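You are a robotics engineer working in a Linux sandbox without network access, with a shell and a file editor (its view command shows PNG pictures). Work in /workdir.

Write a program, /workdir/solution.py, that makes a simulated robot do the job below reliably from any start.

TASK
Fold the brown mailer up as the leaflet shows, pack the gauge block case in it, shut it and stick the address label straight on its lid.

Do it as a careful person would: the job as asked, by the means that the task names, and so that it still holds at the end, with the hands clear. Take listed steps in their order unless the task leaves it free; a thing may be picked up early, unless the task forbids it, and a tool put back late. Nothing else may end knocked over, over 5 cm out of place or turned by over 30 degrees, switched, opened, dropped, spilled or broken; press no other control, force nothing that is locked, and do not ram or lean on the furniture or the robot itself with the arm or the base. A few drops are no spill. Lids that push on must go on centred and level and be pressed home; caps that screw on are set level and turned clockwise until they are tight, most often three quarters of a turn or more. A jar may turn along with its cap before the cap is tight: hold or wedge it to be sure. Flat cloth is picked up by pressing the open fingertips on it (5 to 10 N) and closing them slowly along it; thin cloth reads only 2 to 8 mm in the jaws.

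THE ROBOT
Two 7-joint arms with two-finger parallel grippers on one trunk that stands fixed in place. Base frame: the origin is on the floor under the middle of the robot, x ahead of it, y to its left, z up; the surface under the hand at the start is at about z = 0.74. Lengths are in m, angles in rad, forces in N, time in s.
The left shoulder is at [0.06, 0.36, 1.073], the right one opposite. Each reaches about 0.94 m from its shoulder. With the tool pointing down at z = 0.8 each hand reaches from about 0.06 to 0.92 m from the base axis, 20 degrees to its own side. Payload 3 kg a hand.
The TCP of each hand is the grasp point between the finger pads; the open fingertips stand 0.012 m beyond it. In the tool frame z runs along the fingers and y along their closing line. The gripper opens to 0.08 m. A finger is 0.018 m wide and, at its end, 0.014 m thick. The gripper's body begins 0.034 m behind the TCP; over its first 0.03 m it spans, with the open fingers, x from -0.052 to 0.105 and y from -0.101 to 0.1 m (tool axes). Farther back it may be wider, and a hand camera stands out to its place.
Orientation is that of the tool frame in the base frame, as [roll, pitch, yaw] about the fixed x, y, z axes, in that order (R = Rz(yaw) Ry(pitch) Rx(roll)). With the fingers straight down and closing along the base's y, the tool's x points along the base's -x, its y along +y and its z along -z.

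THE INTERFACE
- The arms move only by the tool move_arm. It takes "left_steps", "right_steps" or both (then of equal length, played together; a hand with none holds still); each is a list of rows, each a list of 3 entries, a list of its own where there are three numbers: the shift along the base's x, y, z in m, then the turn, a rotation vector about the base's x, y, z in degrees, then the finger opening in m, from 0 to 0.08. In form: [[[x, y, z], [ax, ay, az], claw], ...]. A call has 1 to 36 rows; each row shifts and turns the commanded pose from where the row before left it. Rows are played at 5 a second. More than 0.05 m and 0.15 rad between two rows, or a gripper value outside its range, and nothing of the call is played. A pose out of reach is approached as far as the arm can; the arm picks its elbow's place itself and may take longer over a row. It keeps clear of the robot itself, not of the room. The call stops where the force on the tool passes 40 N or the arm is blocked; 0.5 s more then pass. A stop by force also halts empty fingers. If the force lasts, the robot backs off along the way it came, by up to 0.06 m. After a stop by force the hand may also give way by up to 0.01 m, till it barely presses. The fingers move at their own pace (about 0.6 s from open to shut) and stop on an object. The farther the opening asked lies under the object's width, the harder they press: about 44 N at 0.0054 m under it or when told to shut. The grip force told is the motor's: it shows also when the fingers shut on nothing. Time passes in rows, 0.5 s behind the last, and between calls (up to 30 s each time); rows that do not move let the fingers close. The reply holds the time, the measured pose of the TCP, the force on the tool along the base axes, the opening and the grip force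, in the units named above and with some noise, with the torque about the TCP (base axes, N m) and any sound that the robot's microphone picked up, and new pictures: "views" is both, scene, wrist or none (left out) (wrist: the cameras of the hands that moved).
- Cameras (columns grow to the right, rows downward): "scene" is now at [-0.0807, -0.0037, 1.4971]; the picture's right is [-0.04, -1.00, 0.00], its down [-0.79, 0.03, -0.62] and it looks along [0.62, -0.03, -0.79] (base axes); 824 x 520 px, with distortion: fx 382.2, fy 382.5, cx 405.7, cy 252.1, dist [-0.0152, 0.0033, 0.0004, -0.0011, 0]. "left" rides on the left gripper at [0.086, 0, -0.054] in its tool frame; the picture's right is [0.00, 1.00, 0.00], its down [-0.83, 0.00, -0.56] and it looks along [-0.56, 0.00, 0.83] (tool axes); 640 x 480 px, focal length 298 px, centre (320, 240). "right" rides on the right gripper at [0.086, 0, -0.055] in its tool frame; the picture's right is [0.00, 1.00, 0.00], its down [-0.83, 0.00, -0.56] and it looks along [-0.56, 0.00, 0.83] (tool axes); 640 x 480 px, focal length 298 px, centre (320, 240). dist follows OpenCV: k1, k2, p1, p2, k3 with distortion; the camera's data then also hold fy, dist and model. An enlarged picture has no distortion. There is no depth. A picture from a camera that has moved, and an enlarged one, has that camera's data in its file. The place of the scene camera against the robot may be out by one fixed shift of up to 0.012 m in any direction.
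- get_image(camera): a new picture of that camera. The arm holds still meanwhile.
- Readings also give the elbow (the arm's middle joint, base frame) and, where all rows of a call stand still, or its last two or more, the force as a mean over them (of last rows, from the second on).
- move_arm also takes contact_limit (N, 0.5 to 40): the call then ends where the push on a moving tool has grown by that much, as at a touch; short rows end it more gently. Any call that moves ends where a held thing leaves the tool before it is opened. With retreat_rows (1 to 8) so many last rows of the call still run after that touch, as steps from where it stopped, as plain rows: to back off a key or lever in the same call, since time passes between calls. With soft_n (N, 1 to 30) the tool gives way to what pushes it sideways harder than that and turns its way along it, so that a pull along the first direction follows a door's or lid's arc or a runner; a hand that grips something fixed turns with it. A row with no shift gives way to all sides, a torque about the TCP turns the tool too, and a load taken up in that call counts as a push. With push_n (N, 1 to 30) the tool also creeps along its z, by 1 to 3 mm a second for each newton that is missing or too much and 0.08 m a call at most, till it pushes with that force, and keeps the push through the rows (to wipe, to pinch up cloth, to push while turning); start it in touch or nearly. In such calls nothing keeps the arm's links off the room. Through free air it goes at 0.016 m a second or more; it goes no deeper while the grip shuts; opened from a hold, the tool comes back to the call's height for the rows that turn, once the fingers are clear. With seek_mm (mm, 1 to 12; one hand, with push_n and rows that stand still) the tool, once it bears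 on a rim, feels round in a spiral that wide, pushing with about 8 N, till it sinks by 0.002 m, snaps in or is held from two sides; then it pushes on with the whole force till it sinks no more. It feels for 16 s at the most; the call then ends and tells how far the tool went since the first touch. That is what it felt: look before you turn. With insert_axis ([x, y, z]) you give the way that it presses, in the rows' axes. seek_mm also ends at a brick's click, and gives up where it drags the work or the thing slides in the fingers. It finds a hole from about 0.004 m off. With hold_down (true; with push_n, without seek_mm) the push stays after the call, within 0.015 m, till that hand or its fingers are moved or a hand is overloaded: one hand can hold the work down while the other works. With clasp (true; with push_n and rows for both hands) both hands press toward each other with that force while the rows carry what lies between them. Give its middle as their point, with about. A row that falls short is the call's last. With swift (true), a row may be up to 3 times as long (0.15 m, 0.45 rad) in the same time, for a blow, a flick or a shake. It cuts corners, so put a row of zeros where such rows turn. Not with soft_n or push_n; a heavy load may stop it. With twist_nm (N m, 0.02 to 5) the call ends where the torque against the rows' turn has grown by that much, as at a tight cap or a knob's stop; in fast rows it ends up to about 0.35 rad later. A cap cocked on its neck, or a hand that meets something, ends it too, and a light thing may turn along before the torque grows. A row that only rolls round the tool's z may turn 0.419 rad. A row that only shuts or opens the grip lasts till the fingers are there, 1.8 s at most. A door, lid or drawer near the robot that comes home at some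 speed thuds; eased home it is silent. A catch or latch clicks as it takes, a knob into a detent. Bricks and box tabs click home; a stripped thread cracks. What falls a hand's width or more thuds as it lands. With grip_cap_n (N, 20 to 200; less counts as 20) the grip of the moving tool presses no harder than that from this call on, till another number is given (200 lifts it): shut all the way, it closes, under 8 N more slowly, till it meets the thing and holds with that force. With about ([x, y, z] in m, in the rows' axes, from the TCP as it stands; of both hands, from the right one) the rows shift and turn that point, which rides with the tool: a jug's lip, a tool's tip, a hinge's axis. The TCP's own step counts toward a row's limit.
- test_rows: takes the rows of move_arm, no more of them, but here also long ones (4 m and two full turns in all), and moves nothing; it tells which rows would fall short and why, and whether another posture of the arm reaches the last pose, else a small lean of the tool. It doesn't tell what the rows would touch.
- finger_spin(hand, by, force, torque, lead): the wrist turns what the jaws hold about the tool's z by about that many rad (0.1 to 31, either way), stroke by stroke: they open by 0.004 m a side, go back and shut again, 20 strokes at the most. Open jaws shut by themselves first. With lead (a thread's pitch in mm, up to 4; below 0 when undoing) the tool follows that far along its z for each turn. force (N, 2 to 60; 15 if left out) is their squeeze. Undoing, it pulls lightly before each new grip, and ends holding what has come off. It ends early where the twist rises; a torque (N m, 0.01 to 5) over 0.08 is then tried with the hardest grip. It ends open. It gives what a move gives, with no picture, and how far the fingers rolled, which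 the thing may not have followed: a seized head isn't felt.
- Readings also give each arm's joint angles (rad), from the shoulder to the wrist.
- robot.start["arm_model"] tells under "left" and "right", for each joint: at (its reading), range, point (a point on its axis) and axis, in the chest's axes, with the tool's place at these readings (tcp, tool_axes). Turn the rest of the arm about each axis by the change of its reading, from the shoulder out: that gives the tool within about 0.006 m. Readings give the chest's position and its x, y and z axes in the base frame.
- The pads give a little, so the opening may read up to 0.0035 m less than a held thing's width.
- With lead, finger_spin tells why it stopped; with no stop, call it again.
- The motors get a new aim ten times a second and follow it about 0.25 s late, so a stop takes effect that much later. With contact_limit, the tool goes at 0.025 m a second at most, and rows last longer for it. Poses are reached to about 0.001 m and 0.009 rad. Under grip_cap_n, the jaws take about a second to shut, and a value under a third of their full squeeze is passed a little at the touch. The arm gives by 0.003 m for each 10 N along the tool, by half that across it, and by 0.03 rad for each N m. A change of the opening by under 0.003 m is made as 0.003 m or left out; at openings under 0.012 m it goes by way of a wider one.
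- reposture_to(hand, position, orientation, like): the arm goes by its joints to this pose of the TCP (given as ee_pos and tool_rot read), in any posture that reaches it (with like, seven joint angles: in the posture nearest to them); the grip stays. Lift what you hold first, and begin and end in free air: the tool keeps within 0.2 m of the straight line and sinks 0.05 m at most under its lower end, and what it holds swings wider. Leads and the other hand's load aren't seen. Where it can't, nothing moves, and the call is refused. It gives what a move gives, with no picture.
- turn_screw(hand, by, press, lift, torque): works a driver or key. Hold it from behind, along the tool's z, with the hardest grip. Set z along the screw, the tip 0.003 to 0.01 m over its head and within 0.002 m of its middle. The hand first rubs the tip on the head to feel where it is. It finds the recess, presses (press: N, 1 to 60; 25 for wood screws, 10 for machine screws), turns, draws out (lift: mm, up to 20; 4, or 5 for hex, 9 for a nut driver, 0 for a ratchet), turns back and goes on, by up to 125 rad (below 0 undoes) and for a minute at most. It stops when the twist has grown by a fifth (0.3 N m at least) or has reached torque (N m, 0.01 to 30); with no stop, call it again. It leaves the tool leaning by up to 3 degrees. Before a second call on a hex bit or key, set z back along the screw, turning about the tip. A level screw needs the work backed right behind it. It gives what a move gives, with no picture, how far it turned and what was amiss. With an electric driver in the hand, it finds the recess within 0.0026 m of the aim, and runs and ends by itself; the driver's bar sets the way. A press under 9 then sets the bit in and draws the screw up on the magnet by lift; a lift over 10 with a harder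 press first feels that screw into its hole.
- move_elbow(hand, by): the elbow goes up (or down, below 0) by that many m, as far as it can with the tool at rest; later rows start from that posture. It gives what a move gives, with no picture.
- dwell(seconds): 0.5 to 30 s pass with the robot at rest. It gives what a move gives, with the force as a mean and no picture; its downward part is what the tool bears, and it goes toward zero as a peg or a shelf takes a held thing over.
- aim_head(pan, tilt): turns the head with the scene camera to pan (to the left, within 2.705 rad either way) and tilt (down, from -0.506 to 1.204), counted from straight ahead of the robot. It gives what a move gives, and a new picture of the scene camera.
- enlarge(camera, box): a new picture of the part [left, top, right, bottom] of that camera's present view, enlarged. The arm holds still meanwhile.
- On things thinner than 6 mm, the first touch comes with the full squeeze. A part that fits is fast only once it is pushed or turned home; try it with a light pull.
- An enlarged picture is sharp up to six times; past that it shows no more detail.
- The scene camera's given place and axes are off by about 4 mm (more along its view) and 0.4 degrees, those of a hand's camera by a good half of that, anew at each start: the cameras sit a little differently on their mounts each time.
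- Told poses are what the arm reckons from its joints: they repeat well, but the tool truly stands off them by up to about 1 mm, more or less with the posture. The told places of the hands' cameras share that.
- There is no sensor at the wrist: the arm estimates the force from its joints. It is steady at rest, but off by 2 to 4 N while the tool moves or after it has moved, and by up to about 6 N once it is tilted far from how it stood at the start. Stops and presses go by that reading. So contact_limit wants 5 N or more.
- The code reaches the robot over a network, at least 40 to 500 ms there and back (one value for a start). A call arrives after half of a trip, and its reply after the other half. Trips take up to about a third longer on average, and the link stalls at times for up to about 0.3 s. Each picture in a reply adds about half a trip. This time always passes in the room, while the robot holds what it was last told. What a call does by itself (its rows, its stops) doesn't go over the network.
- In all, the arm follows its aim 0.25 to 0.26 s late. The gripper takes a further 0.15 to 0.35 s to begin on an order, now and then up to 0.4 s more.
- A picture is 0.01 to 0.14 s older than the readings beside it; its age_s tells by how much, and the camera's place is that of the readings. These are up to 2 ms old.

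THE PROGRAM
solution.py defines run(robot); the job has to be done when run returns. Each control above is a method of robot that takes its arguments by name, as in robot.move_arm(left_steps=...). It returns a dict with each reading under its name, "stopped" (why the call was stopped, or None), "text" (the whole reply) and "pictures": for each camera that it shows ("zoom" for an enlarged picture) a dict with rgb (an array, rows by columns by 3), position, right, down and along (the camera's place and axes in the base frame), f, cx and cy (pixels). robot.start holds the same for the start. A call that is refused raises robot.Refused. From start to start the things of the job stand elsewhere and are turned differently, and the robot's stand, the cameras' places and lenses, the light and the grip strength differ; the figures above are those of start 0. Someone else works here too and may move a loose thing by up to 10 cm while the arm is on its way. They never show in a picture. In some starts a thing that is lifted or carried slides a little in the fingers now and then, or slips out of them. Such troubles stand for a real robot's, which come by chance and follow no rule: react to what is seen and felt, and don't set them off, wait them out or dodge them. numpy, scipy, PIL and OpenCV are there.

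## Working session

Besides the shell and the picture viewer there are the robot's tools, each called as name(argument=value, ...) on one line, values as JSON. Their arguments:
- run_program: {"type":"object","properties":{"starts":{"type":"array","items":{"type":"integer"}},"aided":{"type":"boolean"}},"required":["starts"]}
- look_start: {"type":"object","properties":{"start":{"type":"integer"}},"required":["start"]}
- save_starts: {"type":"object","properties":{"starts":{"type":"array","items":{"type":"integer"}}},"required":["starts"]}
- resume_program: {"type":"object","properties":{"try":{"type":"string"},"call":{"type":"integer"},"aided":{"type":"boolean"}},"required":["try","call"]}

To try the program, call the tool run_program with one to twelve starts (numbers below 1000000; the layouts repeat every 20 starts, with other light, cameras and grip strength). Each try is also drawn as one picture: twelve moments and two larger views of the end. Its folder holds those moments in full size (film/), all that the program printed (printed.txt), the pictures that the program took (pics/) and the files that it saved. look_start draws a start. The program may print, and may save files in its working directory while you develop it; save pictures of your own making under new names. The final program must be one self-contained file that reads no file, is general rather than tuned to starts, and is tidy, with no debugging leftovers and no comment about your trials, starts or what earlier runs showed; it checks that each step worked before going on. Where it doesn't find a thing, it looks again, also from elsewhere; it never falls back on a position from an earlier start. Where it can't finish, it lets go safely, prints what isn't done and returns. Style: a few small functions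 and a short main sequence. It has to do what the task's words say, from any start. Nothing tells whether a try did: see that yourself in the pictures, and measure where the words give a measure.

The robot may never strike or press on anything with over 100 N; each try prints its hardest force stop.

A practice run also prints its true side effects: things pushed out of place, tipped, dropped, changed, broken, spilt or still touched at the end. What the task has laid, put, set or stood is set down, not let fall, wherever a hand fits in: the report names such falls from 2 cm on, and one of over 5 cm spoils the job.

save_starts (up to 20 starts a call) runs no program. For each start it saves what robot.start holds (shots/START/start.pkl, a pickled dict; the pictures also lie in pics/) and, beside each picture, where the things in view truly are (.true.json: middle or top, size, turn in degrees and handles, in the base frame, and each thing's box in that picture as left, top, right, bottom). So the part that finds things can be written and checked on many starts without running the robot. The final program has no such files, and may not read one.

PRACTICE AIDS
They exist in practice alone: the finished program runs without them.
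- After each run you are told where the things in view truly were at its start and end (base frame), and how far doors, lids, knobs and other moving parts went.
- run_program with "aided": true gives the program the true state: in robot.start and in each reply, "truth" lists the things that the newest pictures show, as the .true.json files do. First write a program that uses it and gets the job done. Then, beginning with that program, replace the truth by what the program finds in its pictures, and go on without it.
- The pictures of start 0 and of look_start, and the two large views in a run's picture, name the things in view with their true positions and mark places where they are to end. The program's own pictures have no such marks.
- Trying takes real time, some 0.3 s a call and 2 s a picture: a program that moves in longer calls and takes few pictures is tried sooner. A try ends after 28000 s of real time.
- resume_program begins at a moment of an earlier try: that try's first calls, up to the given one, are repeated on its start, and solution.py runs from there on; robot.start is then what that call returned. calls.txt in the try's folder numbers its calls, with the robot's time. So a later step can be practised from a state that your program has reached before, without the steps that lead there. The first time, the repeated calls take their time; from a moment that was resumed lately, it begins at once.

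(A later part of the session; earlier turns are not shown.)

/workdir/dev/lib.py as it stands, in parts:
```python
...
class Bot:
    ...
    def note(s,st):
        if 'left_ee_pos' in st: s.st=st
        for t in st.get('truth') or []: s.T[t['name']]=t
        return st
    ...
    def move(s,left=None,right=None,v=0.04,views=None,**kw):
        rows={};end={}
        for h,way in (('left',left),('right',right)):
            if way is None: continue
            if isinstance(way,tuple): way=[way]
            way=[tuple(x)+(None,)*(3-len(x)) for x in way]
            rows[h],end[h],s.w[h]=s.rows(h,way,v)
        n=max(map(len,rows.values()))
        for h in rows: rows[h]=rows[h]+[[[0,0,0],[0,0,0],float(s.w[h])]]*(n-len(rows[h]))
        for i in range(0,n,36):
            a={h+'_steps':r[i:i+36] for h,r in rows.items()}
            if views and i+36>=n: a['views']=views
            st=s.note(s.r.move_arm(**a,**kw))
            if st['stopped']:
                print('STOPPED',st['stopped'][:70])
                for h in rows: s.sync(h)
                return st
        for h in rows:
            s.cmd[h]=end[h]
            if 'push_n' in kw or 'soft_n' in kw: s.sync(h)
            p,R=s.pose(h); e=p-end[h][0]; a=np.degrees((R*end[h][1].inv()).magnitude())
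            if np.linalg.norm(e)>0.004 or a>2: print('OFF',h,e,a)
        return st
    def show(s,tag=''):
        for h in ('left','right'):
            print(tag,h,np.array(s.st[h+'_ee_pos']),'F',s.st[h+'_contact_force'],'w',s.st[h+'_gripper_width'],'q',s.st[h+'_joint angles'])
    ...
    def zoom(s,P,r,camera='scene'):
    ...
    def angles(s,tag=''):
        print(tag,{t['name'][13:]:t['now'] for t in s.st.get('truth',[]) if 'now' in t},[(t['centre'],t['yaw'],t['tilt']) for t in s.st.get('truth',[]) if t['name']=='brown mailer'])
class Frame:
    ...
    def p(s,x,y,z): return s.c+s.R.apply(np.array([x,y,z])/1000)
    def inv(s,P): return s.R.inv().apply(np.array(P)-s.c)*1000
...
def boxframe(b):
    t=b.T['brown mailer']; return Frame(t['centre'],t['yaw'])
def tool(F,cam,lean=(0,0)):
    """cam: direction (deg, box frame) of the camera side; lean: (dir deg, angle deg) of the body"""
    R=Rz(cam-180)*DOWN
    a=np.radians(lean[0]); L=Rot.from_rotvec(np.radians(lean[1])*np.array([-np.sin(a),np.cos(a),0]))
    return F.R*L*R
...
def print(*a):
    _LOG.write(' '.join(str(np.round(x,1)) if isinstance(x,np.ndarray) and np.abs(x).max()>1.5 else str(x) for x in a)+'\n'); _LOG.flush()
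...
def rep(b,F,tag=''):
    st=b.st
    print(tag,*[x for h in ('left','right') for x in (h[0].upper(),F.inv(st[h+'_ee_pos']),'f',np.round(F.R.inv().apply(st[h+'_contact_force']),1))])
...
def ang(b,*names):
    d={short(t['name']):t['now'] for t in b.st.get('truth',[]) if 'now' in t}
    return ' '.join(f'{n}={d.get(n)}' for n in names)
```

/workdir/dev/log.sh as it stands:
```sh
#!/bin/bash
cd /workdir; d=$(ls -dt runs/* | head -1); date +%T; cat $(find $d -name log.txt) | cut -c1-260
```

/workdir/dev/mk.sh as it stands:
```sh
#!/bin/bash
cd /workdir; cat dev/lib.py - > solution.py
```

```bash
cd /workdir; dev/mk.sh <<'E'
def run(robot):
    b=Bot(robot); F=boxframe(b)
    RL=tool(F,180,(180,25)); RR=tool(F,0)
    b.move(left=(F.p(-50,0,150),RL,0.06),right=(F.p(60,-76,150),RR,0.0))
    # drag blank
    b.move(right=(F.p(0,0,150),),left=(F.p(-200,0,200),)); b.move(right=(F.p(0,0,17),)); rep(b,F,'free')
    b.move(right=[(None,)]*8,push_n=15,insert_axis=[0,0,-1]); rep(b,F,'press')
    z=F.inv(b.st['right_ee_pos'])[2]
    for y in (5,10,5,0,-5,0):
        b.move(right=(F.p(0,y,F.inv(b.st['right_ee_pos'])[2]),),v=0.002,push_n=15,insert_axis=[0,0,-1]); rep(b,F,'drag'); print(b.T['brown mailer']['centre'],b.st.get('right_mean force'))
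    b.move(right=(F.p(0,0,50),))
    b.move(right=(F.p(30,-130,50),)); b.move(right=(F.p(30,-130,14),)); rep(b,F,'free')
    b.move(right=[(None,)]*8,push_n=12,insert_axis=[0,0,-1]); rep(b,F,'press')
    zt=F.inv(b.st['right_ee_pos'])[2]
    for y in (5,10,5,0,-5,0):
        b.move(right=(F.p(30,y-130,F.inv(b.st['right_ee_pos'])[2]),),v=0.002,push_n=12,insert_axis=[0,0,-1]); rep(b,F,'drag')
    b.move(right=(F.p(60,-130,50),))
    b.move(left=(F.p(-40,0,120),)); b.move(left=(F.p(-40,0,20),))
    st=b.move(left=[(None,)]*8,push_n=20,hold_down=True,insert_axis=[0,0,-1]); rep(b,F)
    for cam,half,ov in ((0,13.8,4),(-90,9,4)):
        RR=tool(F,cam,(90,1))
        P=lambda y,z:F.p(60,y-half,z+12)
        z=0.3
        b.move(right=(P(-112,60),RR));b.move(right=(P(-108,10),RR)); b.move(right=(P(-108,z),),v=0.002)
        b.zoom(F.p(30,-70,20),0.08,'right')
        y0=F.inv(b.T['brown mailer']['centre'])[1]
        print('trial',cam,z,ov,y0)
        b.move(right=(P(y0-101.5+ov,z),),v=0.002); rep(b,F)
        for a in (1,2,3,4,5,6,8,10,13,16,20,25,30):
            r=np.radians(a)
            st=b.move(right=(P(y0-52.5+ov-49*np.cos(r)+a*0.1,z+49*np.sin(r)),),v=0.003); print(a,ang(b,'FW'),F.inv(st['right_ee_pos']),F.R.inv().apply(st['right_contact_force']))
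        b.move(right=(P(-115,30),)); print(ang(b,'FW'))
E
```

```text
(no output)
```

run_program(starts=[0], aided=true)

```text
start 0: the program ran to its end; ended at 87 s after 62 calls; force stops 4, the hardest at 52 N; side effects: mailer is still touched; picture: runs/009_start0/film.png
truly, at the start (base frame, m): brown mailer middle [0.465, -0.039, 0.741], turned -104.0 degrees; gauge block case middle [0.558, -0.265, 0.752], turned -106.0 degrees; brown mailer inside top [0.469, -0.04, 0.743], turned -104.0 degrees; address label middle [0.559, 0.198, 0.815], turned -59.0 degrees; label feeder middle [0.596, 0.221, 0.777], turned -59.0 degrees; brown mailer left inner wall middle [0.506, 0.124, 0.741], turned to 0.0 degrees (shut 90.0, open 0.0); brown mailer right wall top middle [0.43, -0.176, 0.741], turned to 0.0 degrees (shut 90.0, open 0.0); brown mailer right inner wall middle [0.424, -0.202, 0.741], turned to 0.0 degrees (shut 90.0, open 0.0); brown mailer right back ear middle [0.512, -0.162, 0.741], turned to 0.0 degrees (shut 90.0, open 0.0); brown mailer left wall top middle [0.499, 0.097, 0.741], turned to 0.0 degrees (shut 90.0, open 0.0); brown mailer right outer wall middle [0.437, -0.149, 0.741], turned to -0.0 degrees (shut 90.0, open 0.0); brown mailer left outer wall middle [0.492, 0.07, 0.741], turned to -0.0 degrees (shut 90.0, open 0.0); small round plug gauge middle [0.48, -0.407, 0.786], turned -90.0 degrees; brown mailer right lid wing middle [0.591, -0.169, 0.741], turned to 0.0 degrees (shut 90.0, open 0.0); brown mailer left back ear middle [0.564, 0.046, 0.741], turned to 0.0 degrees (shut 90.0, open 0.0); brown mailer right front ear middle [0.365, -0.125, 0.741], turned to -0.0 degrees (shut 90.0, open 0.0)
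truly, at the end (base frame, m): brown mailer middle [0.469, -0.037, 0.741], turned -101.0 degrees; brown mailer inside top [0.472, -0.038, 0.743], turned -101.0 degrees; address label middle [0.559, 0.198, 0.815], turned -59.0 degrees; brown mailer left outer wall middle [0.49, 0.074, 0.742], turned to 0.0 degrees (shut 90.0, open 0.0); brown mailer right front ear middle [0.373, -0.128, 0.742], turned to 0.0 degrees (shut 90.0, open 0.0); brown mailer back wall middle [0.544, -0.052, 0.741], turned to 0.0 degrees (shut 90.0, open 0.0); brown mailer front wall middle [0.393, -0.022, 0.742], turned to 1.2 degrees (shut 90.0, open 0.0); brown mailer left back ear middle [0.564, 0.054, 0.742], turned to 0.0 degrees (shut 90.0, open 0.0); brown mailer left wall top middle [0.496, 0.101, 0.742], turned to -0.0 degrees (shut 90.0, open 0.0); brown mailer left front ear middle [0.415, 0.083, 0.742], turned to 0.0 degrees (shut 90.0, open 0.0); brown mailer left inner wall middle [0.501, 0.128, 0.742], turned to -0.0 degrees (shut 90.0, open 0.0); brown mailer right outer wall middle [0.447, -0.148, 0.742], turned to 0.1 degrees (shut 90.0, open 0.0); brown mailer lid middle [0.618, -0.067, 0.742], turned to -0.0 degrees (shut 90.0, open 0.0); brown mailer right wall top middle [0.441, -0.175, 0.742], turned to -0.0 degrees (shut 90.0, open 0.0); brown mailer left lid wing middle [0.638, 0.026, 0.742], turned to 0.0 degrees (shut 90.0, open 0.0); brown mailer right back ear middle [0.522, -0.157, 0.742], turned to 0.0 degrees (shut 90.0, open 0.0)
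truly, parts that move: brown mailer left inner wall turns from 90 (shut) to 0 (open) degrees: 0 at the start, 0 to 0 on the way, -0 at the end; brown mailer right wall top turns from 90 (shut) to 0 (open) degrees: 0 at the start, 0 to 0 on the way, -0 at the end; brown mailer right inner wall turns from 90 (shut) to 0 (open) degrees: 0 at the start, 0 to 0 on the way, -0 at the end; brown mailer right back ear turns from 90 (shut) to 0 (open) degrees: 0 at the start, 0 to 0 on the way, 0 at the end; brown mailer left wall top turns from 90 (shut) to 0 (open) degrees: 0 at the start, 0 to 0 on the way, -0 at the end; brown mailer right outer wall turns from 90 (shut) to 0 (open) degrees: -0 at the start, -0 to 0.1 on the way, 0.1 at the end; brown mailer left outer wall turns from 90 (shut) to 0 (open) degrees: -0 at the start, -0 to -0 on the way, 0 at the end; brown mailer right lid wing turns from 90 (shut) to 0 (open) degrees: 0 at the start, 0 to 0 on the way, 0 at the end
```

```bash
cd /workdir; dev/log.sh
```

```text
12:46:56
free L [-200.8   -0.2  201.3] f [ 1.2 -0.5  0. ] R [-0.   0.1 17.3] f [-2.2  0.4  0.6]
press L [-200.8   -0.2  201.3] f [ 1.2  0.1 -0.2] R [-0.1  0.7 15. ] f [ 0.1 -1.5 14.1]
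drag L [-200.9   -0.2  201.4] f [ 1.1 -0.1 -0.4] R [-1.   3.1 14.9] f [-0.4 -6.6 14.6]
[0.467, -0.039, 0.741] None
drag L [-200.8   -0.3  201.4] f [ 1.1 -0.  -0.2] R [-0.2 10.6 15.2] f [-1.1 -7.5 14.2]
[0.472, -0.04, 0.741] None
OFF right [ 0.0043 -0.0014 -0.0002] 0.4517071611233907
drag L [-200.9    0.   201.2] f [ 0.9  0.3 -0.3] R [ 0.3  9.6 15. ] f [-1.1  3.6 13.8]
[0.471, -0.04, 0.741] None
drag L [-200.8   -0.1  201.3] f [1.  0.1 0.3] R [ 0.6  0.6 15. ] f [ 2.2  6.4 14.2]
[0.465, -0.038, 0.741] None
drag L [-200.9    0.   201.2] f [ 0.8  0.2 -0.1] R [ 0.3 -5.  15.1] f [-0.3  7.1 14.8]
[0.461, -0.037, 0.741] None
OFF right [-0.0049  0.001   0.    ] 0.28106478272460306
drag L [-200.8   -0.3  201.4] f [ 1.1  0.1 -0.3] R [ 0.2 -5.  15.1] f [ 1.3 -2.8 17.1]
[0.461, -0.037, 0.741] None
OFF right [ 0.0002 -0.0012 -0.0074] 0.08102846676604192
OFF right [ 0.0001 -0.0005 -0.0072] 0.21415132827843084
STOPPED stopped in row 1 (right hand): the force on the tool passed its limit 
free L [-201.     0.1  201.1] f [-0.  -0.2  0.3] R [  31.2 -129.    12.1] f [0.  1.  2.3]
press L [-200.7   -0.1  201.3] f [-0.  -0.2  0.3] R [  31.2 -129.1   12.1] f [ 5.   0.1 12.4]
STOPPED stopped in row 3 (right hand): the force on the tool passed its limit 
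drag L [-201.     0.1  201.1] f [ 0.5 -0.2  1. ] R [  29.4 -127.6   12.3] f [-1.4  1.6  0.2]
STOPPED stopped in row 4 (right hand): the force on the tool passed its limit 
drag L [-200.9    0.1  201.1] f [0.9 0.1 1. ] R [  29.6 -124.4   12.3] f [-2.3  1.2  0. ]
drag L [-200.8   -0.1  201.3] f [ 0.8 -0.   1. ] R [  29.6 -124.4   12.3] f [-1.3 -0.8 11. ]
OFF right [ 0.0047 -0.0007 -0.0001] 0.35109853293858595
drag L [-200.9    0.1  201.2] f [0.9 0.2 1. ] R [  29.6 -125.3   12.2] f [-0.9 11.3 11.3]
drag L [-200.9    0.1  201.1] f [ 0.8 -0.   1. ] R [  30.  -134.2   12.3] f [-0.9 14.9 13.7]
OFF right [-0.0043  0.0012  0.    ] 0.35109853293858595
drag L [-200.8   -0.1  201.3] f [0.9 0.4 1.1] R [  29.9 -134.5   12.3] f [-1.9  2.7 12.3]
OFF right [-0.0006 -0.0014 -0.0053] 0.11459155902616465
 L [-41.2  -0.2  17.8] f [-1.9 -4.9 20.1] R [  61.6 -131.4   44.6] f [-2.3  0.   0. ]
OFF right [-0.0019 -0.0013 -0.0055] 0.22946674365696632
OFF right [-0.0014 -0.0014 -0.0053] 0.28670573475156313
trial 0 0.3 4 -4.3650266963033255
OFF right [-0.0066  0.0002  0.0001] 0.2708964911596042
 L [-41.2  -0.1  17.8] f [-1.7 -3.3 18.8] R [  61.4 -122.1   12.4] f [  2.2 -14.5  17.5]
1 FW=0.1 [  60.9 -119.3   12.2] [ 1.5 -8.8 13.8]
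OFF right [-0.0039 -0.     -0.0018] 0.2810875270362095
2 FW=0.1 [  60.9 -119.2   12.2] [ -0.1 -10.   10.1]
OFF right [-0.004   0.     -0.0027] 0.2601013421960263
3 FW=0.1 [  60.9 -119.2   12.2] [  0.1 -10.2  10.3]
OFF right [-0.0041  0.0001 -0.0035] 0.2601013421960263
4 FW=0.1 [  60.9 -119.1   12.2] [-0.7 -9.7  7.4]
OFF right [-0.0034 -0.0005 -0.004 ] 0.2873284258600491
5 FW=0.2 [  61.3 -118.2   12.6] [-0.8 -6.9  4.1]
OFF right [-0.0028 -0.0009 -0.005 ] 0.26002390878241205
6 FW=0.2 [  61.5 -117.3   12.4] [-2.1 -4.5  1.2]
OFF right [-0.0028 -0.001  -0.0051] 0.3650568921344476
8 FW=1.9 [  61.6 -116.9   14. ] [-1.3 -4.4 -1.4]
OFF right [-0.0029 -0.0012 -0.0056] 0.4396222007726297
10 FW=3.2 [  61.9 -116.5   15.2] [-1.7 -4.4 -2.3]
OFF right [-0.0033 -0.0013 -0.0059] 0.4562068881446196
13 FW=5.8 [  62.1 -116.    17.4] [-1.6 -4.5 -3.2]
OFF right [-0.0033 -0.0014 -0.0066] 0.5122312964630077
16 FW=7.9 [  62.2 -115.1   19.2] [ 0.9 -4.7 -4. ]
OFF right [-0.0037 -0.0014 -0.0065] 0.5122312964630077
20 FW=12.0 [  62.2 -113.9   22.6] [-0.6 -6.  -4.8]
OFF right [-0.0011 -0.001  -0.0047] 0.2809442075157289
25 FW=0.0 [  61.3 -109.4   28.3] [-0.5 -2.  -1.6]
OFF right [-0.002  -0.0009 -0.0044] 0.22946674365696632
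30 FW=0.0 [  61.3 -107.9   32.4] [-0.1 -0.5 -1.6]
OFF right [-0.0014 -0.0017 -0.0045] 0.2741753477810441
FW=0.0
OFF right [-0.0029 -0.0007 -0.0053] 0.2816230353178336
OFF right [-0.0022 -0.0008 -0.0056] 0.22479041417801263
trial -90 0.3 4 0.7283738306763295
STOPPED stopped in row 6 (right hand): the force on the tool passed its limit 
 L [-41.8   2.5  18.1] f [-4.  -2.3 12.4] R [  60.1 -115.6   12.3] f [-1.4  2.3  0.4]
1 FW=0.0 [  60.7 -104.9   12.6] [-1.2125  0.3161  0.    ]
2 FW=0.6 [  60.7 -105.1   13.8] [-1.9  1.1 -0.9]
3 FW=0.7 [  60.6 -105.    14.7] [-1.3816  1.4076 -1.4   ]
4 FW=0.7 [  60.6 -105.3   15.8] [-1.6  1.7 -1.6]
5 FW=1.2 [  60.8 -104.1   16.6] [-1.8  0.9 -1.7]
6 FW=1.2 [  60.6 -104.3   17.7] [-1.6  1.3 -2.1]
8 FW=1.2 [  60.6 -104.    18.9] [-1.8  1.3 -2.2]
10 FW=1.2 [  60.4 -103.2   20.8] [-1.4  1.4 -2.1]
13 FW=1.2 [  60.2 -102.2   23.3] [-0.9  1.3 -2.1]
16 FW=1.2 [  60.  -101.4   25.8] [-0.9  1.1 -2. ]
20 FW=1.2 [  59.8 -100.2   29. ] [-1.2  1.  -2. ]
25 FW=1.2 [ 60.6 -97.5  32.8] [-1.4791  0.5588 -1.    ]
30 FW=1.2 [ 60.1 -95.4  36.2] [-1.3823  0.1706 -1.5   ]
FW=1.2
```

```bash
cd /workdir; dev/mk.sh <<'E'
def run(robot):
    b=Bot(robot); F=boxframe(b)
    RL=tool(F,180,(180,30)); RR=tool(F,0,(90,1))
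    P=lambda y,z:F.p(60,y-13.8,z+12)
    b.move(left=(F.p(-35,0,150),RL,0.06),right=(P(-108,120),RR,0.0))
    b.move(left=(F.p(-35,0,21),))
    st=b.move(left=[(None,)]*8,push_n=20,hold_down=True,insert_axis=[0,0,-1]); rep(b,F)
    z=0.4; ov=8
    b.move(right=(P(-106,10),RR)); b.move(right=(P(-106,z),),v=0.002)
    b.zoom(F.p(30,-70,20),0.08,'right')
    b.move(right=(P(-101.5+ov,z),),v=0.002); rep(b,F)
    for a in (2,4,6,8,10,13,16,20,25,30,35,40,45,50,60):
        r=np.radians(a)
        st=b.move(right=(P(-52.5+ov*(1-a/120)-49*np.cos(r),z+49*np.sin(r)*(1-a/400)),),v=0.003); print(a,ang(b,'FW'),F.inv(st['right_ee_pos']),F.R.inv().apply(st['right_contact_force']))
    rep(b,F)
    for y,z in ((-66,32),(-60,30),(-54,30),(-60,30),(-70,30),(-80,30),(-90,28),(-54,30),(-45,30),(-35,28),(-45,30),(-55,30),(-65,30),(-80,30)):
        st=b.move(right=(P(y,z),),v=0.005); print(y,z,ang(b,'FW'),F.inv(st['right_ee_pos']),F.R.inv().apply(st['right_contact_force']))
    for k in range(3):
        b.note(robot.dwell(seconds=10)); print(ang(b,'FW'))
    b.zoom(F.p(0,-30,0),0.15); b.angles()
E
```

```text
(no output)
```

run_program(starts=[0], aided=true)

```text
start 0: the program ran to its end; ended at 84 s after 40 calls; force stops 1, the hardest at 40 N; side effects: mailer is still touched; picture: runs/010_start0/film.png
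truly, at the start (base frame, m): brown mailer middle [0.465, -0.039, 0.741], turned -104.0 degrees; gauge block case middle [0.558, -0.265, 0.752], turned -106.0 degrees; brown mailer inside top [0.469, -0.04, 0.743], turned -104.0 degrees; address label middle [0.559, 0.198, 0.815], turned -59.0 degrees; label feeder middle [0.596, 0.221, 0.777], turned -59.0 degrees; brown mailer left inner wall middle [0.506, 0.124, 0.741], turned to 0.0 degrees (shut 90.0, open 0.0); brown mailer right wall top middle [0.43, -0.176, 0.741], turned to 0.0 degrees (shut 90.0, open 0.0); brown mailer right inner wall middle [0.424, -0.202, 0.741], turned to 0.0 degrees (shut 90.0, open 0.0); brown mailer right back ear middle [0.512, -0.162, 0.741], turned to 0.0 degrees (shut 90.0, open 0.0); brown mailer left wall top middle [0.499, 0.097, 0.741], turned to 0.0 degrees (shut 90.0, open 0.0); brown mailer right outer wall middle [0.437, -0.149, 0.741], turned to -0.0 degrees (shut 90.0, open 0.0); brown mailer left outer wall middle [0.492, 0.07, 0.741], turned to -0.0 degrees (shut 90.0, open 0.0); small round plug gauge middle [0.48, -0.407, 0.786], turned -90.0 degrees; brown mailer right lid wing middle [0.591, -0.169, 0.741], turned to 0.0 degrees (shut 90.0, open 0.0); brown mailer left back ear middle [0.564, 0.046, 0.741], turned to 0.0 degrees (shut 90.0, open 0.0); brown mailer right front ear middle [0.365, -0.125, 0.741], turned to -0.0 degrees (shut 90.0, open 0.0)
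truly, at the end (base frame, m): brown mailer middle [0.471, -0.04, 0.741], turned -102.0 degrees; gauge block case middle [0.558, -0.265, 0.752], turned -106.0 degrees; brown mailer inside top [0.475, -0.041, 0.743], turned -102.0 degrees; address label middle [0.559, 0.198, 0.815], turned -59.0 degrees; brown mailer right front ear middle [0.375, -0.129, 0.742], turned to 0.0 degrees (shut 90.0, open 0.0); brown mailer front wall middle [0.396, -0.024, 0.742], turned to 0.0 degrees (shut 90.0, open 0.0); brown mailer left outer wall middle [0.495, 0.071, 0.742], turned to 0.0 degrees (shut 90.0, open 0.0); brown mailer back wall middle [0.547, -0.056, 0.741], turned to -0.0 degrees (shut 90.0, open 0.0); brown mailer left front ear middle [0.42, 0.081, 0.742], turned to 0.0 degrees (shut 90.0, open 0.0); brown mailer left wall top middle [0.501, 0.098, 0.742], turned to -0.0 degrees (shut 90.0, open 0.0); brown mailer left back ear middle [0.568, 0.05, 0.742], turned to 0.0 degrees (shut 90.0, open 0.0); brown mailer right outer wall middle [0.447, -0.15, 0.741], turned to 0.0 degrees (shut 90.0, open 0.0); brown mailer left inner wall middle [0.506, 0.125, 0.742], turned to -0.0 degrees (shut 90.0, open 0.0); brown mailer right wall top middle [0.442, -0.178, 0.741], turned to -0.0 degrees (shut 90.0, open 0.0); brown mailer right inner wall middle [0.436, -0.204, 0.741], turned to 0.0 degrees (shut 90.0, open 0.0); brown mailer lid middle [0.62, -0.072, 0.741], turned to 0.0 degrees (shut 90.0, open 0.0)
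truly, parts that move: brown mailer left inner wall turns from 90 (shut) to 0 (open) degrees: 0 at the start, 0 to 0 on the way, -0 at the end; brown mailer right wall top turns from 90 (shut) to 0 (open) degrees: 0 at the start, 0 to 0 on the way, -0 at the end; brown mailer right inner wall turns from 90 (shut) to 0 (open) degrees: 0 at the start, 0 to 0 on the way, 0 at the end; brown mailer right back ear turns from 90 (shut) to 0 (open) degrees: 0 at the start, 0 to 0 on the way, 0 at the end; brown mailer left wall top turns from 90 (shut) to 0 (open) degrees: 0 at the start, 0 to 0 on the way, -0 at the end; brown mailer right outer wall turns from 90 (shut) to 0 (open) degrees: -0 at the start, -0 to -0 on the way, 0 at the end; brown mailer left outer wall turns from 90 (shut) to 0 (open) degrees: -0 at the start, -0 to -0 on the way, 0 at the end; brown mailer right lid wing turns from 90 (shut) to 0 (open) degrees: 0 at the start, 0 to 0 on the way, 0 at the end
```

```bash
cd /workdir; dev/log.sh
```

```text
12:49:37
 L [-35.6   0.1  18. ] f [-0.6 -3.8 17.8] R [  59.4 -122.1  132.2] f [-1.1  1.2 -0.5]
STOPPED stopped in row 7 (left hand): the force on the tool passed its limit a
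 L [-36.4   2.   18.2] f [-0.3  1.5  0.2] R [  59.4 -111.7   12.8] f [-0.7  0.7  0. ]
2 FW=0.0 [  60.2 -107.5   14.1] [-0.9219 -0.436   0.    ]
4 FW=0.0 [  60.2 -107.4   16.1] [-0.5577  0.1701 -1.1   ]
6 FW=0.0 [  60.5 -107.7   17.6] [-0.873   0.1946 -1.2   ]
8 FW=0.0 [  60.4 -107.6   19. ] [-0.4362  0.5096 -1.5   ]
10 FW=0.0 [  60.2 -106.7   21. ] [-0.7  0.3 -1.7]
13 FW=0.0 [  60.2 -107.1   22.9] [-0.1938  0.3639 -1.3   ]
16 FW=0.0 [  60.3 -106.9   25. ] [-0.5  0.3 -1.8]
20 FW=0.0 [  59.8 -106.    28.6] [-0.6  0.6 -1.9]
25 FW=0.0 [  60.2 -104.7   31.3] [-0.5 -0.  -1.7]
30 FW=0.0 [  60.9 -102.7   34.8] [-1.116  -0.4844 -1.4   ]
35 FW=0.0 [  60.4 -100.9   38.2] [-0.7 -0.7 -1.8]
40 FW=0.0 [ 59.8 -98.7  41. ] [-0.4128 -0.8244 -1.2   ]
45 FW=0.0 [ 60.6 -96.2  43.4] [-1.2375 -0.8238 -0.8   ]
50 FW=0.0 [ 59.9 -93.1  45.4] [-0.8 -0.5 -1.9]
60 FW=0.0 [ 60.7 -87.1  48.7] [-0.6 -0.6 -1.9]
 L [-36.3   2.   18.2] f [-0.5  1.4  0.2] R [ 60.7 -87.1  48.7] f [-0.6 -0.6 -1.9]
-66 32 FW=0.0 [ 60.2 -79.7  44.2] [-1.2375 -0.8238 -0.1   ]
-60 30 FW=0.0 [ 60.3 -73.6  42.1] [-1.4 -2.1 -0.2]
-54 30 FW=0.0 [ 60.2 -68.1  42. ] [-0.8 -2.1 -0.3]
-60 30 FW=0.0 [ 59.6 -74.2  42.3] [-0.339   0.9461 -1.2   ]
-70 30 FW=0.0 [ 60.2 -83.9  42.1] [-1.6  1.8  0.1]
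-80 30 FW=0.0 [ 60. -94.  42.] [-2.1  1.3  0. ]
-90 28 FW=0.0 [  60.  -104.4   39.7] [-3.5  1.1  0.6]
-54 30 FW=0.0 [ 60.1 -68.   42.8] [-3.1 -1.  -0.7]
-45 30 FW=0.0 [ 59.9 -58.3  42.3] [-3.2 -1.4  0. ]
-35 28 FW=0.0 [ 60.2 -48.8  40.2] [-2.2 -0.2 -0.1]
-45 30 FW=0.0 [ 60.2 -58.5  43. ] [-2.4  2.4 -0.1]
-55 30 FW=0.0 [ 60.2 -68.6  42.8] [-1.9  1.3  0.6]
-65 30 FW=0.0 [ 60.7 -78.8  42.6] [-1.9  1.7  0.7]
-80 30 FW=0.0 [ 60.3 -93.4  42.7] [-1.6  2.9  0.5]
FW=0.0
FW=0.0
FW=0.0
 BW=-0 FW=0 LBE=0 LFE=0 LIW=-0 LOW=0 LWT=-0 L=0 RFE=0 RIW=0 ROW=0 RWT=-0 ([0.471, -0.04, 0.741], -102.0, 0)
```

```bash
cd /workdir; dev/mk.sh <<'E'
def run(robot):
    b=Bot(robot); F=boxframe(b)
    RL=tool(F,180,(180,25)); RR=tool(F,0,(90,1))
    P=lambda y,z:F.p(50,y-13.8,z+12)
    b.move(left=(F.p(-35,0,150),RL,0.06),right=(P(-108,120),RR,0.0))
    b.move(left=(F.p(-35,0,21),))
    for z in (19,18,17,16,15,14,13,12):
        b.move(left=(F.p(-35,0,z),),v=0.001); rep(b,F,z)
    z=0.4; ov=8
    b.move(right=(P(-106,10),RR)); b.move(right=(P(-106,z),),v=0.002)
    b.zoom(F.p(30,-70,20),0.08,'right')
    for o in (0,2,4,6,8):
        b.move(right=(P(-101.5+o,z),),v=0.001); rep(b,F,o)
    for a in (2,4,6,8,10,13,16,20,25,30,35,40,45,50,60):
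        r=np.radians(a)
        st=b.move(right=(P(-52.5+ov*(1-a/120)-49*np.cos(r),z+49*np.sin(r)*(1-a/400)),),v=0.003); print(a,ang(b,'FW'),F.inv(st['right_ee_pos']),F.R.inv().apply(st['right_contact_force']))
    rep(b,F)
    for y,z in ((-66,32),(-60,30),(-54,30),(-60,30),(-70,30),(-80,30),(-90,28),(-54,30),(-45,30),(-35,28),(-45,30),(-55,30),(-65,30),(-80,30)):
        st=b.move(right=(P(y,z),),v=0.005); print(y,z,ang(b,'FW'),F.inv(st['right_ee_pos']),F.R.inv().apply(st['right_contact_force']))
    for k in range(3):
        b.note(robot.dwell(seconds=10)); print(ang(b,'FW'))
    b.zoom(F.p(0,-30,0),0.15); b.angles()
E
```

```text
(no output)
```

run_program(starts=[0], aided=true)

```text
start 0: the program ran to its end; ended at 94 s after 51 calls; force stops 0; side effects: mailer is still touched; picture: runs/011_start0/film.png
truly, at the start (base frame, m): brown mailer middle [0.465, -0.039, 0.741], turned -104.0 degrees; gauge block case middle [0.558, -0.265, 0.752], turned -106.0 degrees; brown mailer inside top [0.469, -0.04, 0.743], turned -104.0 degrees; address label middle [0.559, 0.198, 0.815], turned -59.0 degrees; label feeder middle [0.596, 0.221, 0.777], turned -59.0 degrees; brown mailer left inner wall middle [0.506, 0.124, 0.741], turned to 0.0 degrees (shut 90.0, open 0.0); brown mailer right wall top middle [0.43, -0.176, 0.741], turned to 0.0 degrees (shut 90.0, open 0.0); brown mailer right inner wall middle [0.424, -0.202, 0.741], turned to 0.0 degrees (shut 90.0, open 0.0); brown mailer right back ear middle [0.512, -0.162, 0.741], turned to 0.0 degrees (shut 90.0, open 0.0); brown mailer left wall top middle [0.499, 0.097, 0.741], turned to 0.0 degrees (shut 90.0, open 0.0); brown mailer right outer wall middle [0.437,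 -0.149, 0.741], turned to -0.0 degrees (shut 90.0, open 0.0); brown mailer left outer wall middle [0.492, 0.07, 0.741], turned to -0.0 degrees (shut 90.0, open 0.0); small round plug gauge middle [0.48, -0.407, 0.786], turned -90.0 degrees; brown mailer right lid wing middle [0.591, -0.169, 0.741], turned to 0.0 degrees (shut 90.0, open 0.0); brown mailer left back ear middle [0.564, 0.046, 0.741], turned to 0.0 degrees (shut 90.0, open 0.0); brown mailer right front ear middle [0.365, -0.125, 0.741], turned to -0.0 degrees (shut 90.0, open 0.0)
truly, at the end (base frame, m): brown mailer middle [0.469, -0.039, 0.741], turned -102.0 degrees; gauge block case middle [0.558, -0.265, 0.752], turned -106.0 degrees; brown mailer inside top [0.473, -0.039, 0.743], turned -102.0 degrees; address label middle [0.559, 0.198, 0.815], turned -59.0 degrees; brown mailer front wall middle [0.394, -0.022, 0.741], turned to 0.0 degrees (shut 90.0, open 0.0); brown mailer right front ear middle [0.372, -0.127, 0.742], turned to 0.0 degrees (shut 90.0, open 0.0); brown mailer left outer wall middle [0.493, 0.072, 0.742], turned to 0.0 degrees (shut 90.0, open 0.0); brown mailer back wall middle [0.545, -0.055, 0.741], turned to 0.0 degrees (shut 90.0, open 0.0); brown mailer left front ear middle [0.418, 0.083, 0.742], turned to 0.0 degrees (shut 90.0, open 0.0); brown mailer left back ear middle [0.566, 0.05, 0.742], turned to 0.0 degrees (shut 90.0, open 0.0); brown mailer left wall top middle [0.499, 0.099, 0.742], turned to -0.0 degrees (shut 90.0, open 0.0); brown mailer right outer wall middle [0.445, -0.149, 0.741], turned to 0.0 degrees (shut 90.0, open 0.0); brown mailer left inner wall middle [0.505, 0.126, 0.742], turned to -0.0 degrees (shut 90.0, open 0.0); brown mailer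 right wall top middle [0.439, -0.176, 0.742], turned to -0.0 degrees (shut 90.0, open 0.0); brown mailer lid middle [0.618, -0.071, 0.742], turned to -0.0 degrees (shut 90.0, open 0.0); brown mailer right inner wall middle [0.433, -0.203, 0.742], turned to -0.0 degrees (shut 90.0, open 0.0)
truly, parts that move: brown mailer left inner wall turns from 90 (shut) to 0 (open) degrees: 0 at the start, 0 to 0 on the way, -0 at the end; brown mailer right wall top turns from 90 (shut) to 0 (open) degrees: 0 at the start, 0 to 0 on the way, -0 at the end; brown mailer right inner wall turns from 90 (shut) to 0 (open) degrees: 0 at the start, 0 to 0 on the way, -0 at the end; brown mailer right back ear turns from 90 (shut) to 0 (open) degrees: 0 at the start, 0 to 0 on the way, 0 at the end; brown mailer left wall top turns from 90 (shut) to 0 (open) degrees: 0 at the start, 0 to 0 on the way, -0 at the end; brown mailer right outer wall turns from 90 (shut) to 0 (open) degrees: -0 at the start, -0 to -0 on the way, 0 at the end; brown mailer left outer wall turns from 90 (shut) to 0 (open) degrees: -0 at the start, -0 to 0.1 on the way, 0 at the end; brown mailer right lid wing turns from 90 (shut) to 0 (open) degrees: 0 at the start, 0 to 0 on the way, 0 at the end
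```

```bash
cd /workdir; dev/log.sh
```

```text
12:52:16
19 L [-35.1  -0.   20.4] f [-0.6  0.3  1.3] R [  49.7 -121.8  132.3] f [-1.5  0.7 -0.1]
18 L [-35.2  -0.1  19. ] f [-0.5  0.8  1.3] R [  49.7 -121.8  132.3] f [-1.5  0.7 -0.1]
17 L [-35.1  -0.2  18.1] f [-0.6  0.9  1.7] R [  49.7 -121.8  132.3] f [-1.4  0.7 -0.1]
16 L [-35.    0.   18.1] f [0.8 1.  4. ] R [  49.7 -121.8  132.3] f [-1.9  0.8 -0.3]
15 L [-35.1  -0.   18. ] f [-0.2 -0.9  6.8] R [  49.8 -121.9  132.3] f [-1.8  0.7 -0.3]
OFF left [0.0001 0.0001 0.004 ] 0.1132818791068626
14 L [-35.2   0.1  18. ] f [-0.5 -1.4  9.4] R [  49.8 -122.   132.3] f [-1.7  0.7 -0.4]
OFF left [0.0001 0.0001 0.0049] 0.1132818791068626
13 L [-35.2   0.1  17.9] f [-0.6 -2.1 12.1] R [  49.8 -122.   132.3] f [-1.8  0.7 -0.4]
OFF left [0.0001 0.     0.0059] 0.1132818791068626
12 L [-35.1   0.1  17.9] f [-0.2 -2.1 14.8] R [  49.7 -122.   132.3] f [-1.9  0.8 -0.7]
0 L [-35.    0.2  17.9] f [-1.4 -2.4 14.6] R [  49.9 -115.4   12.9] f [-1.3  0.5 -1.1]
2 L [-35.    0.3  17.9] f [-1.1 -1.8 14.4] R [  49.5 -114.3   13. ] f [-0.8 -2.6 -0.4]
4 L [-35.3   1.5  17.8] f [-1.2 -0.5 13.3] R [  49.8 -112.8   12.8] f [ 0.3 -4.6  0.1]
6 L [-35.6   2.1  17.8] f [-1.2  1.8 12.7] R [  50.1 -111.    12.9] f [-0.  -6.6  0.6]
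8 L [-36.    2.2  17.8] f [-1.7  2.2 12.1] R [  50.7 -108.3   12.7] f [ 1.4 -5.8  0.8]
2 FW=0.3 [  50.7 -108.3   13. ] [ 1.1 -5.7 -1. ]
4 FW=2.8 [  50.4 -108.5   15.3] [ 1.1 -4.8 -2.6]
6 FW=4.1 [  50.5 -108.5   16.4] [ 0.9 -4.3 -3.2]
8 FW=6.4 [  50.5 -108.1   18.3] [ 0.9 -3.3 -3.9]
10 FW=7.3 [  50.4 -108.2   19. ] [ 1.1 -3.3 -4.5]
13 FW=9.4 [  49.8 -107.7   22.1] [-0.  -2.4 -5.2]
16 FW=0.0 [  49.  -106.    25.3] [-1.2  0.2 -2.6]
20 FW=0.0 [  48.5 -105.4   28.2] [-1.7  0.3 -2.6]
25 FW=0.0 [  49.8 -104.5   31.8] [-2.1  0.7 -1.8]
30 FW=0.0 [  49.3 -102.4   35. ] [-2.5 -0.1 -2.2]
35 FW=0.0 [  49.  -100.7   37.9] [-2.8 -0.2 -1.5]
40 FW=0.0 [ 49.2 -98.2  41.1] [-2.4 -1.  -1.1]
45 FW=0.0 [ 49.  -95.6  43.3] [-2.  -1.1 -0.4]
50 FW=0.0 [ 48.6 -92.5  45.1] [-2.1 -1.4 -0.4]
60 FW=0.0 [ 49.  -86.7  49.2] [-2.8 -1.5 -0.5]
 L [-35.9   2.1  17.8] f [-1.7  1.8 12.9] R [ 49.  -86.7  49.2] f [-2.8 -1.5 -0.5]
-66 32 FW=0.0 [ 48.4 -80.   44.3] [-2.4 -1.   0.4]
-60 30 FW=0.0 [ 48.7 -74.1  42.4] [-2.5 -1.6  0.8]
-54 30 FW=0.0 [ 48.9 -68.   42.6] [-2.1 -1.8  0.3]
-60 30 FW=0.0 [ 48.7 -73.3  42.9] [-1.8  0.2  0.6]
-70 30 FW=0.0 [ 49.5 -84.1  42.1] [-2.2 -0.2  0. ]
-80 30 FW=0.0 [ 49.2 -93.7  42.5] [-2.1  0.2 -0.3]
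-90 28 FW=0.0 [  49.4 -103.7   40. ] [-2.4  1.3  0.4]
-54 30 FW=0.0 [ 49.1 -68.   43. ] [-0.9 -2.  -1.3]
-45 30 FW=0.0 [ 49.1 -58.1  42.4] [-1.7 -1.6 -1.7]
-35 28 FW=0.0 [ 49.1 -48.9  40.4] [-1.2861 -1.0421 -1.1   ]
-45 30 FW=0.0 [ 49.  -58.5  42.5] [-1.0424  0.8738 -1.4   ]
-55 30 FW=0.0 [ 49.4 -68.9  42.4] [-1.2  2.  -0.7]
-65 30 FW=0.0 [ 49.3 -78.2  42.8] [-1.0905  1.4802 -0.9   ]
-80 30 FW=0.0 [ 49.5 -93.3  42.8] [-0.1  2.5 -0.6]
FW=0.0
FW=0.0
FW=0.0
 BW=0 FW=0 LBE=0 LFE=0 LIW=-0 LOW=0 LWT=-0 L=-0 RFE=0 RIW=-0 ROW=0 RWT=-0 ([0.469, -0.039, 0.741], -102.0, 0)
```

```bash
cd /workdir; sed -i 's/if np.linalg.norm(e)>0.004 or a>2/if np.linalg.norm(e)>0.009 or a>2/' dev/lib.py; dev/mk.sh <<'E'
def run(robot):
    b=Bot(robot); F=boxframe(b)
    RL=tool(F,180,(180,45)); RR=tool(F,0,(90,1))
    P=lambda y,z:F.p(22,y-13.8,z+12)
    b.move(left=(F.p(-20,0,100),RL,0.06),right=(P(-108,120),RR,0.0)); b.show()
    b.move(left=(F.p(-20,0,21),))
    for z in (17,15,13,11,9):
        b.move(left=(F.p(-20,0,z),),v=0.001); rep(b,F,z)
    z=0.4; ov=10
    b.move(right=(P(-106,10),RR)); b.move(right=(P(-106,z),),v=0.002)
    b.zoom(F.p(30,-70,20),0.08,'right')
    for o in (0,4,7,10):
        b.move(right=(P(-101.5+o,z),),v=0.001); rep(b,F,o)
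    for a in (2,4,6,8,10,13,16,20,25,30,35,40,45,50,60):
        r=np.radians(a)
        st=b.move(right=(P(-52.5+ov*(1-a/120)-49*np.cos(r),z+49*np.sin(r)*(1-a/400)),),v=0.003); print(a,ang(b,'FW'),F.inv(st['right_ee_pos']),F.R.inv().apply(st['right_contact_force']))
    rep(b,F)
    for y,z in ((-66,32),(-60,30),(-54,30),(-60,30),(-70,30),(-80,30),(-90,28),(-54,30),(-45,30),(-38,30),(-45,30),(-55,30),(-65,30),(-80,30)):
        st=b.move(right=(P(y,z),),v=0.005); print(y,z,ang(b,'FW'),F.inv(st['right_ee_pos']),F.R.inv().apply(st['right_contact_force']))
    for k in range(3):
        b.note(robot.dwell(seconds=10)); print(ang(b,'FW'))
    b.zoom(F.p(0,-30,0),0.15); b.angles()
E
```

```text
(no output)
```

run_program(starts=[0], aided=true)

```text
start 0: the program ran to its end; ended at 91 s after 47 calls; force stops 0; side effects: mailer left side is still touched; picture: runs/012_start0/film.png
truly, at the start (base frame, m): brown mailer middle [0.465, -0.039, 0.741], turned -104.0 degrees; gauge block case middle [0.558, -0.265, 0.752], turned -106.0 degrees; brown mailer inside top [0.469, -0.04, 0.743], turned -104.0 degrees; address label middle [0.559, 0.198, 0.815], turned -59.0 degrees; label feeder middle [0.596, 0.221, 0.777], turned -59.0 degrees; brown mailer left inner wall middle [0.506, 0.124, 0.741], turned to 0.0 degrees (shut 90.0, open 0.0); brown mailer right wall top middle [0.43, -0.176, 0.741], turned to 0.0 degrees (shut 90.0, open 0.0); brown mailer right inner wall middle [0.424, -0.202, 0.741], turned to 0.0 degrees (shut 90.0, open 0.0); brown mailer right back ear middle [0.512, -0.162, 0.741], turned to 0.0 degrees (shut 90.0, open 0.0); brown mailer left wall top middle [0.499, 0.097, 0.741], turned to 0.0 degrees (shut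 90.0, open 0.0); brown mailer right outer wall middle [0.437, -0.149, 0.741], turned to -0.0 degrees (shut 90.0, open 0.0); brown mailer left outer wall middle [0.492, 0.07, 0.741], turned to -0.0 degrees (shut 90.0, open 0.0); small round plug gauge middle [0.48, -0.407, 0.786], turned -90.0 degrees; brown mailer right lid wing middle [0.591, -0.169, 0.741], turned to 0.0 degrees (shut 90.0, open 0.0); brown mailer left back ear middle [0.564, 0.046, 0.741], turned to 0.0 degrees (shut 90.0, open 0.0); brown mailer right front ear middle [0.365, -0.125, 0.741], turned to -0.0 degrees (shut 90.0, open 0.0)
truly, at the end (base frame, m): brown mailer middle [0.484, -0.039, 0.741], turned -97.0 degrees; gauge block case middle [0.558, -0.265, 0.752], turned -106.0 degrees; brown mailer inside top [0.488, -0.039, 0.743], turned -97.0 degrees; address label middle [0.559, 0.198, 0.815], turned -59.0 degrees; brown mailer front wall middle [0.409, -0.029, 0.747], turned to 13.2 degrees (shut 90.0, open 0.0); brown mailer back wall middle [0.561, -0.048, 0.742], turned to 0.3 degrees (shut 90.0, open 0.0); brown mailer left outer wall middle [0.498, 0.073, 0.741], turned to -0.1 degrees (shut 90.0, open 0.0); brown mailer right front ear middle [0.397, -0.136, 0.747], turned to -0.0 degrees (shut 90.0, open 0.0); brown mailer left front ear middle [0.423, 0.077, 0.747], turned to 1.3 degrees (shut 90.0, open 0.0); brown mailer left wall top middle [0.502, 0.101, 0.741], turned to 1.6 degrees (shut 90.0, open 0.0); brown mailer left back ear middle [0.573, 0.059, 0.742], turned to 1.3 degrees (shut 90.0, open 0.0); brown mailer right outer wall middle [0.47, -0.151, 0.742], turned to -0.0 degrees (shut 90.0, open 0.0); brown mailer left inner wall middle [0.505, 0.128, 0.742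], turned to -0.0 degrees (shut 90.0, open 0.0); brown mailer lid middle [0.636, -0.057, 0.742], turned to -0.0 degrees (shut 90.0, open 0.0); brown mailer left lid wing middle [0.648, 0.036, 0.742], turned to 1.4 degrees (shut 90.0, open 0.0); brown mailer right inner wall middle [0.464, -0.206, 0.741], turned to 0.0 degrees (shut 90.0, open 0.0)
truly, parts that move: brown mailer left inner wall turns from 90 (shut) to 0 (open) degrees: 0 at the start, 0 to 0 on the way, -0 at the end; brown mailer right wall top turns from 90 (shut) to 0 (open) degrees: 0 at the start, 0 to 0 on the way, 0 at the end; brown mailer right inner wall turns from 90 (shut) to 0 (open) degrees: 0 at the start, 0 to 0 on the way, 0 at the end; brown mailer right back ear turns from 90 (shut) to 0 (open) degrees: 0 at the start, 0 to 0 on the way, -0 at the end; brown mailer left wall top turns from 90 (shut) to 0 (open) degrees: 0 at the start, 0 to 1.6 on the way, 1.6 at the end; brown mailer right outer wall turns from 90 (shut) to 0 (open) degrees: -0 at the start, -0 to -0 on the way, -0 at the end; brown mailer left outer wall turns from 90 (shut) to 0 (open) degrees: -0 at the start, -0.1 to 4 on the way, -0.1 at the end; brown mailer right lid wing turns from 90 (shut) to 0 (open) degrees: 0 at the start, 0 to 0 on the way, 0 at the end
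```

```bash
cd /workdir; dev/log.sh
```

```text
12:55:35
 left [ 0.4704 -0.0201  0.8407] F [1.0, 1.1, 2.0] w 0.06 q [0.164, 0.463, 0.476, 2.229, 1.229, 0.565, -2.34]
 right [ 0.3406 -0.0315  0.8723] F [1.6, 0.4, -0.4] w 0.0 q [0.525, 0.052, 0.332, 2.62, 0.0, 0.482, -0.469]
OFF left [ 0.0012 -0.0017  0.0082] 2.6290701599397734
OFF left [ 0.0015 -0.0022  0.0093] 3.8448516176044234
17 L [-18.2   2.   26.3] f [ 4.5 -2.2 25.7] R [  22.7 -123.   132.3] f [-1.   1.4 -0.8]
OFF left [ 0.0017 -0.0024  0.0105] 4.260972801849125
15 L [-18.1   2.2  25.5] f [ 4.2 -1.2 27.5] R [  22.7 -123.   132.3] f [-1.   1.5 -0.8]
OFF left [ 0.0016 -0.0025  0.0119] 4.776735710502222
13 L [-17.9   2.1  24.9] f [ 4.2 -2.1 29.6] R [  22.7 -123.   132.3] f [-0.9  1.5 -0.8]
OFF left [ 0.0019 -0.0028  0.0128] 5.195764460649451
11 L [-17.7   2.5  23.8] f [ 3.6 -3.1 33.3] R [  22.7 -123.1  132.4] f [-1.1  1.5 -0.8]
OFF left [ 0.0021 -0.0029  0.0143] 5.503969056293007
9 L [-17.7   2.7  23.3] f [ 5.4 -3.8 36. ] R [  22.6 -123.1  132.5] f [-1.   1.4 -0.8]
0 L [-17.8   3.   23.3] f [ 5.5 -3.1 35.1] R [  22.5 -115.9   12.8] f [-2.9  1.2 -0.7]
4 L [-17.8   3.   23.3] f [ 5.8 -2.5 35.3] R [  22.5 -113.4   12.8] f [-1.6 -3.7  0.6]
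7 L [-18.3   3.2  23.3] f [ 4.7 -2.1 35.1] R [  23.5 -111.8   12.7] f [-0.6 -5.1  0.5]
10 L [-19.    3.9  23.5] f [ 3.3 -1.4 34.4] R [  23.7 -108.8   12.7] f [ 2.3 -7.3  1.8]
2 FW=0.1 [  24.3 -108.    12.5] [ 1.1 -6.1 -1.1]
4 FW=1.3 [  24.1 -108.2   14.3] [ 3.1 -4.2 -2.2]
6 FW=1.9 [  23.7 -108.2   16.4] [ 2.7 -4.5 -3.2]
8 FW=2.7 [  23.8 -108.    18.7] [ 1.  -4.6 -3.6]
10 FW=3.1 [  23.8 -107.6   19.8] [ 1.  -4.8 -3.6]
13 FW=3.5 [  23.7 -107.5   22.1] [ 0.6 -4.7 -3.7]
16 FW=5.6 [  23.7 -107.1   24.2] [-0.1 -4.7 -4.5]
20 FW=8.8 [  23.3 -106.9   27.2] [-0.4 -4.6 -5.7]
25 FW=12.0 [  23.3 -106.2   30.1] [ 1.2 -6.8 -5.8]
30 FW=15.7 [  23.4 -104.9   33.2] [-0.6 -7.9 -5.1]
35 FW=19.2 [  23.2 -103.4   35.8] [-0.2 -8.9 -4.2]
40 FW=23.6 [  23.8 -101.2   39.3] [ 0.6 -9.7 -3.1]
45 FW=27.7 [ 23.7 -98.8  42.2] [  2.4 -10.7  -1.7]
50 FW=30.4 [ 24.4 -95.6  43.8] [  2.1 -10.6  -1. ]
60 FW=36.2 [ 24.9 -90.2  47.4] [  4.9 -11.    1.3]
 L [-20.1   4.6  23. ] f [ 1.1  0.3 34.1] R [ 24.9 -90.2  47.4] f [  4.9 -11.    1.3]
-66 32 FW=13.3 [ 22.1 -79.8  44.6] [-1.6 -1.3  0. ]
-60 30 FW=13.3 [ 22.  -74.3  42.4] [-2.8 -1.7  0.9]
-54 30 FW=13.3 [ 22.1 -67.8  42. ] [-2.4 -2.3  0.3]
-60 30 FW=13.3 [ 21.9 -74.   42.4] [-2.4  0.4  0.3]
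-70 30 FW=13.3 [ 21.8 -84.1  41.9] [-2.2  1.5  0.6]
-80 30 FW=13.3 [ 22.1 -94.5  42.4] [-2.7  1.9  0.7]
-90 28 FW=13.3 [  21.9 -104.    40.5] [-2.4  1.   0.7]
-54 30 FW=13.3 [ 22.1 -67.8  43.1] [-2.   0.   0.4]
-45 30 FW=13.3 [ 21.9 -59.   42.5] [-1.0192 -0.8725 -0.2   ]
-38 30 FW=13.3 [ 22.2 -52.   42.9] [-1.3834 -1.4786 -0.4   ]
-45 30 FW=13.3 [ 22.  -58.8  42.7] [-1.5  1.9 -0.8]
-55 30 FW=13.3 [ 21.9 -68.5  43. ] [-0.7  2.1 -1. ]
-65 30 FW=13.3 [ 22.2 -79.1  42.6] [0.4373 1.1396 0.1   ]
-80 30 FW=13.3 [ 22.6 -94.1  42.6] [-0.1  2.1 -0.3]
FW=13.2
FW=13.2
FW=13.2
 BW=0 FW=13 LBE=1 LFE=1 LIW=-0 LOW=-0 LWT=2 L=-0 RBE=-0 RFE=-0 ROW=-0 RWT=0 ([0.484, -0.039, 0.741], -97.0, 0)
```

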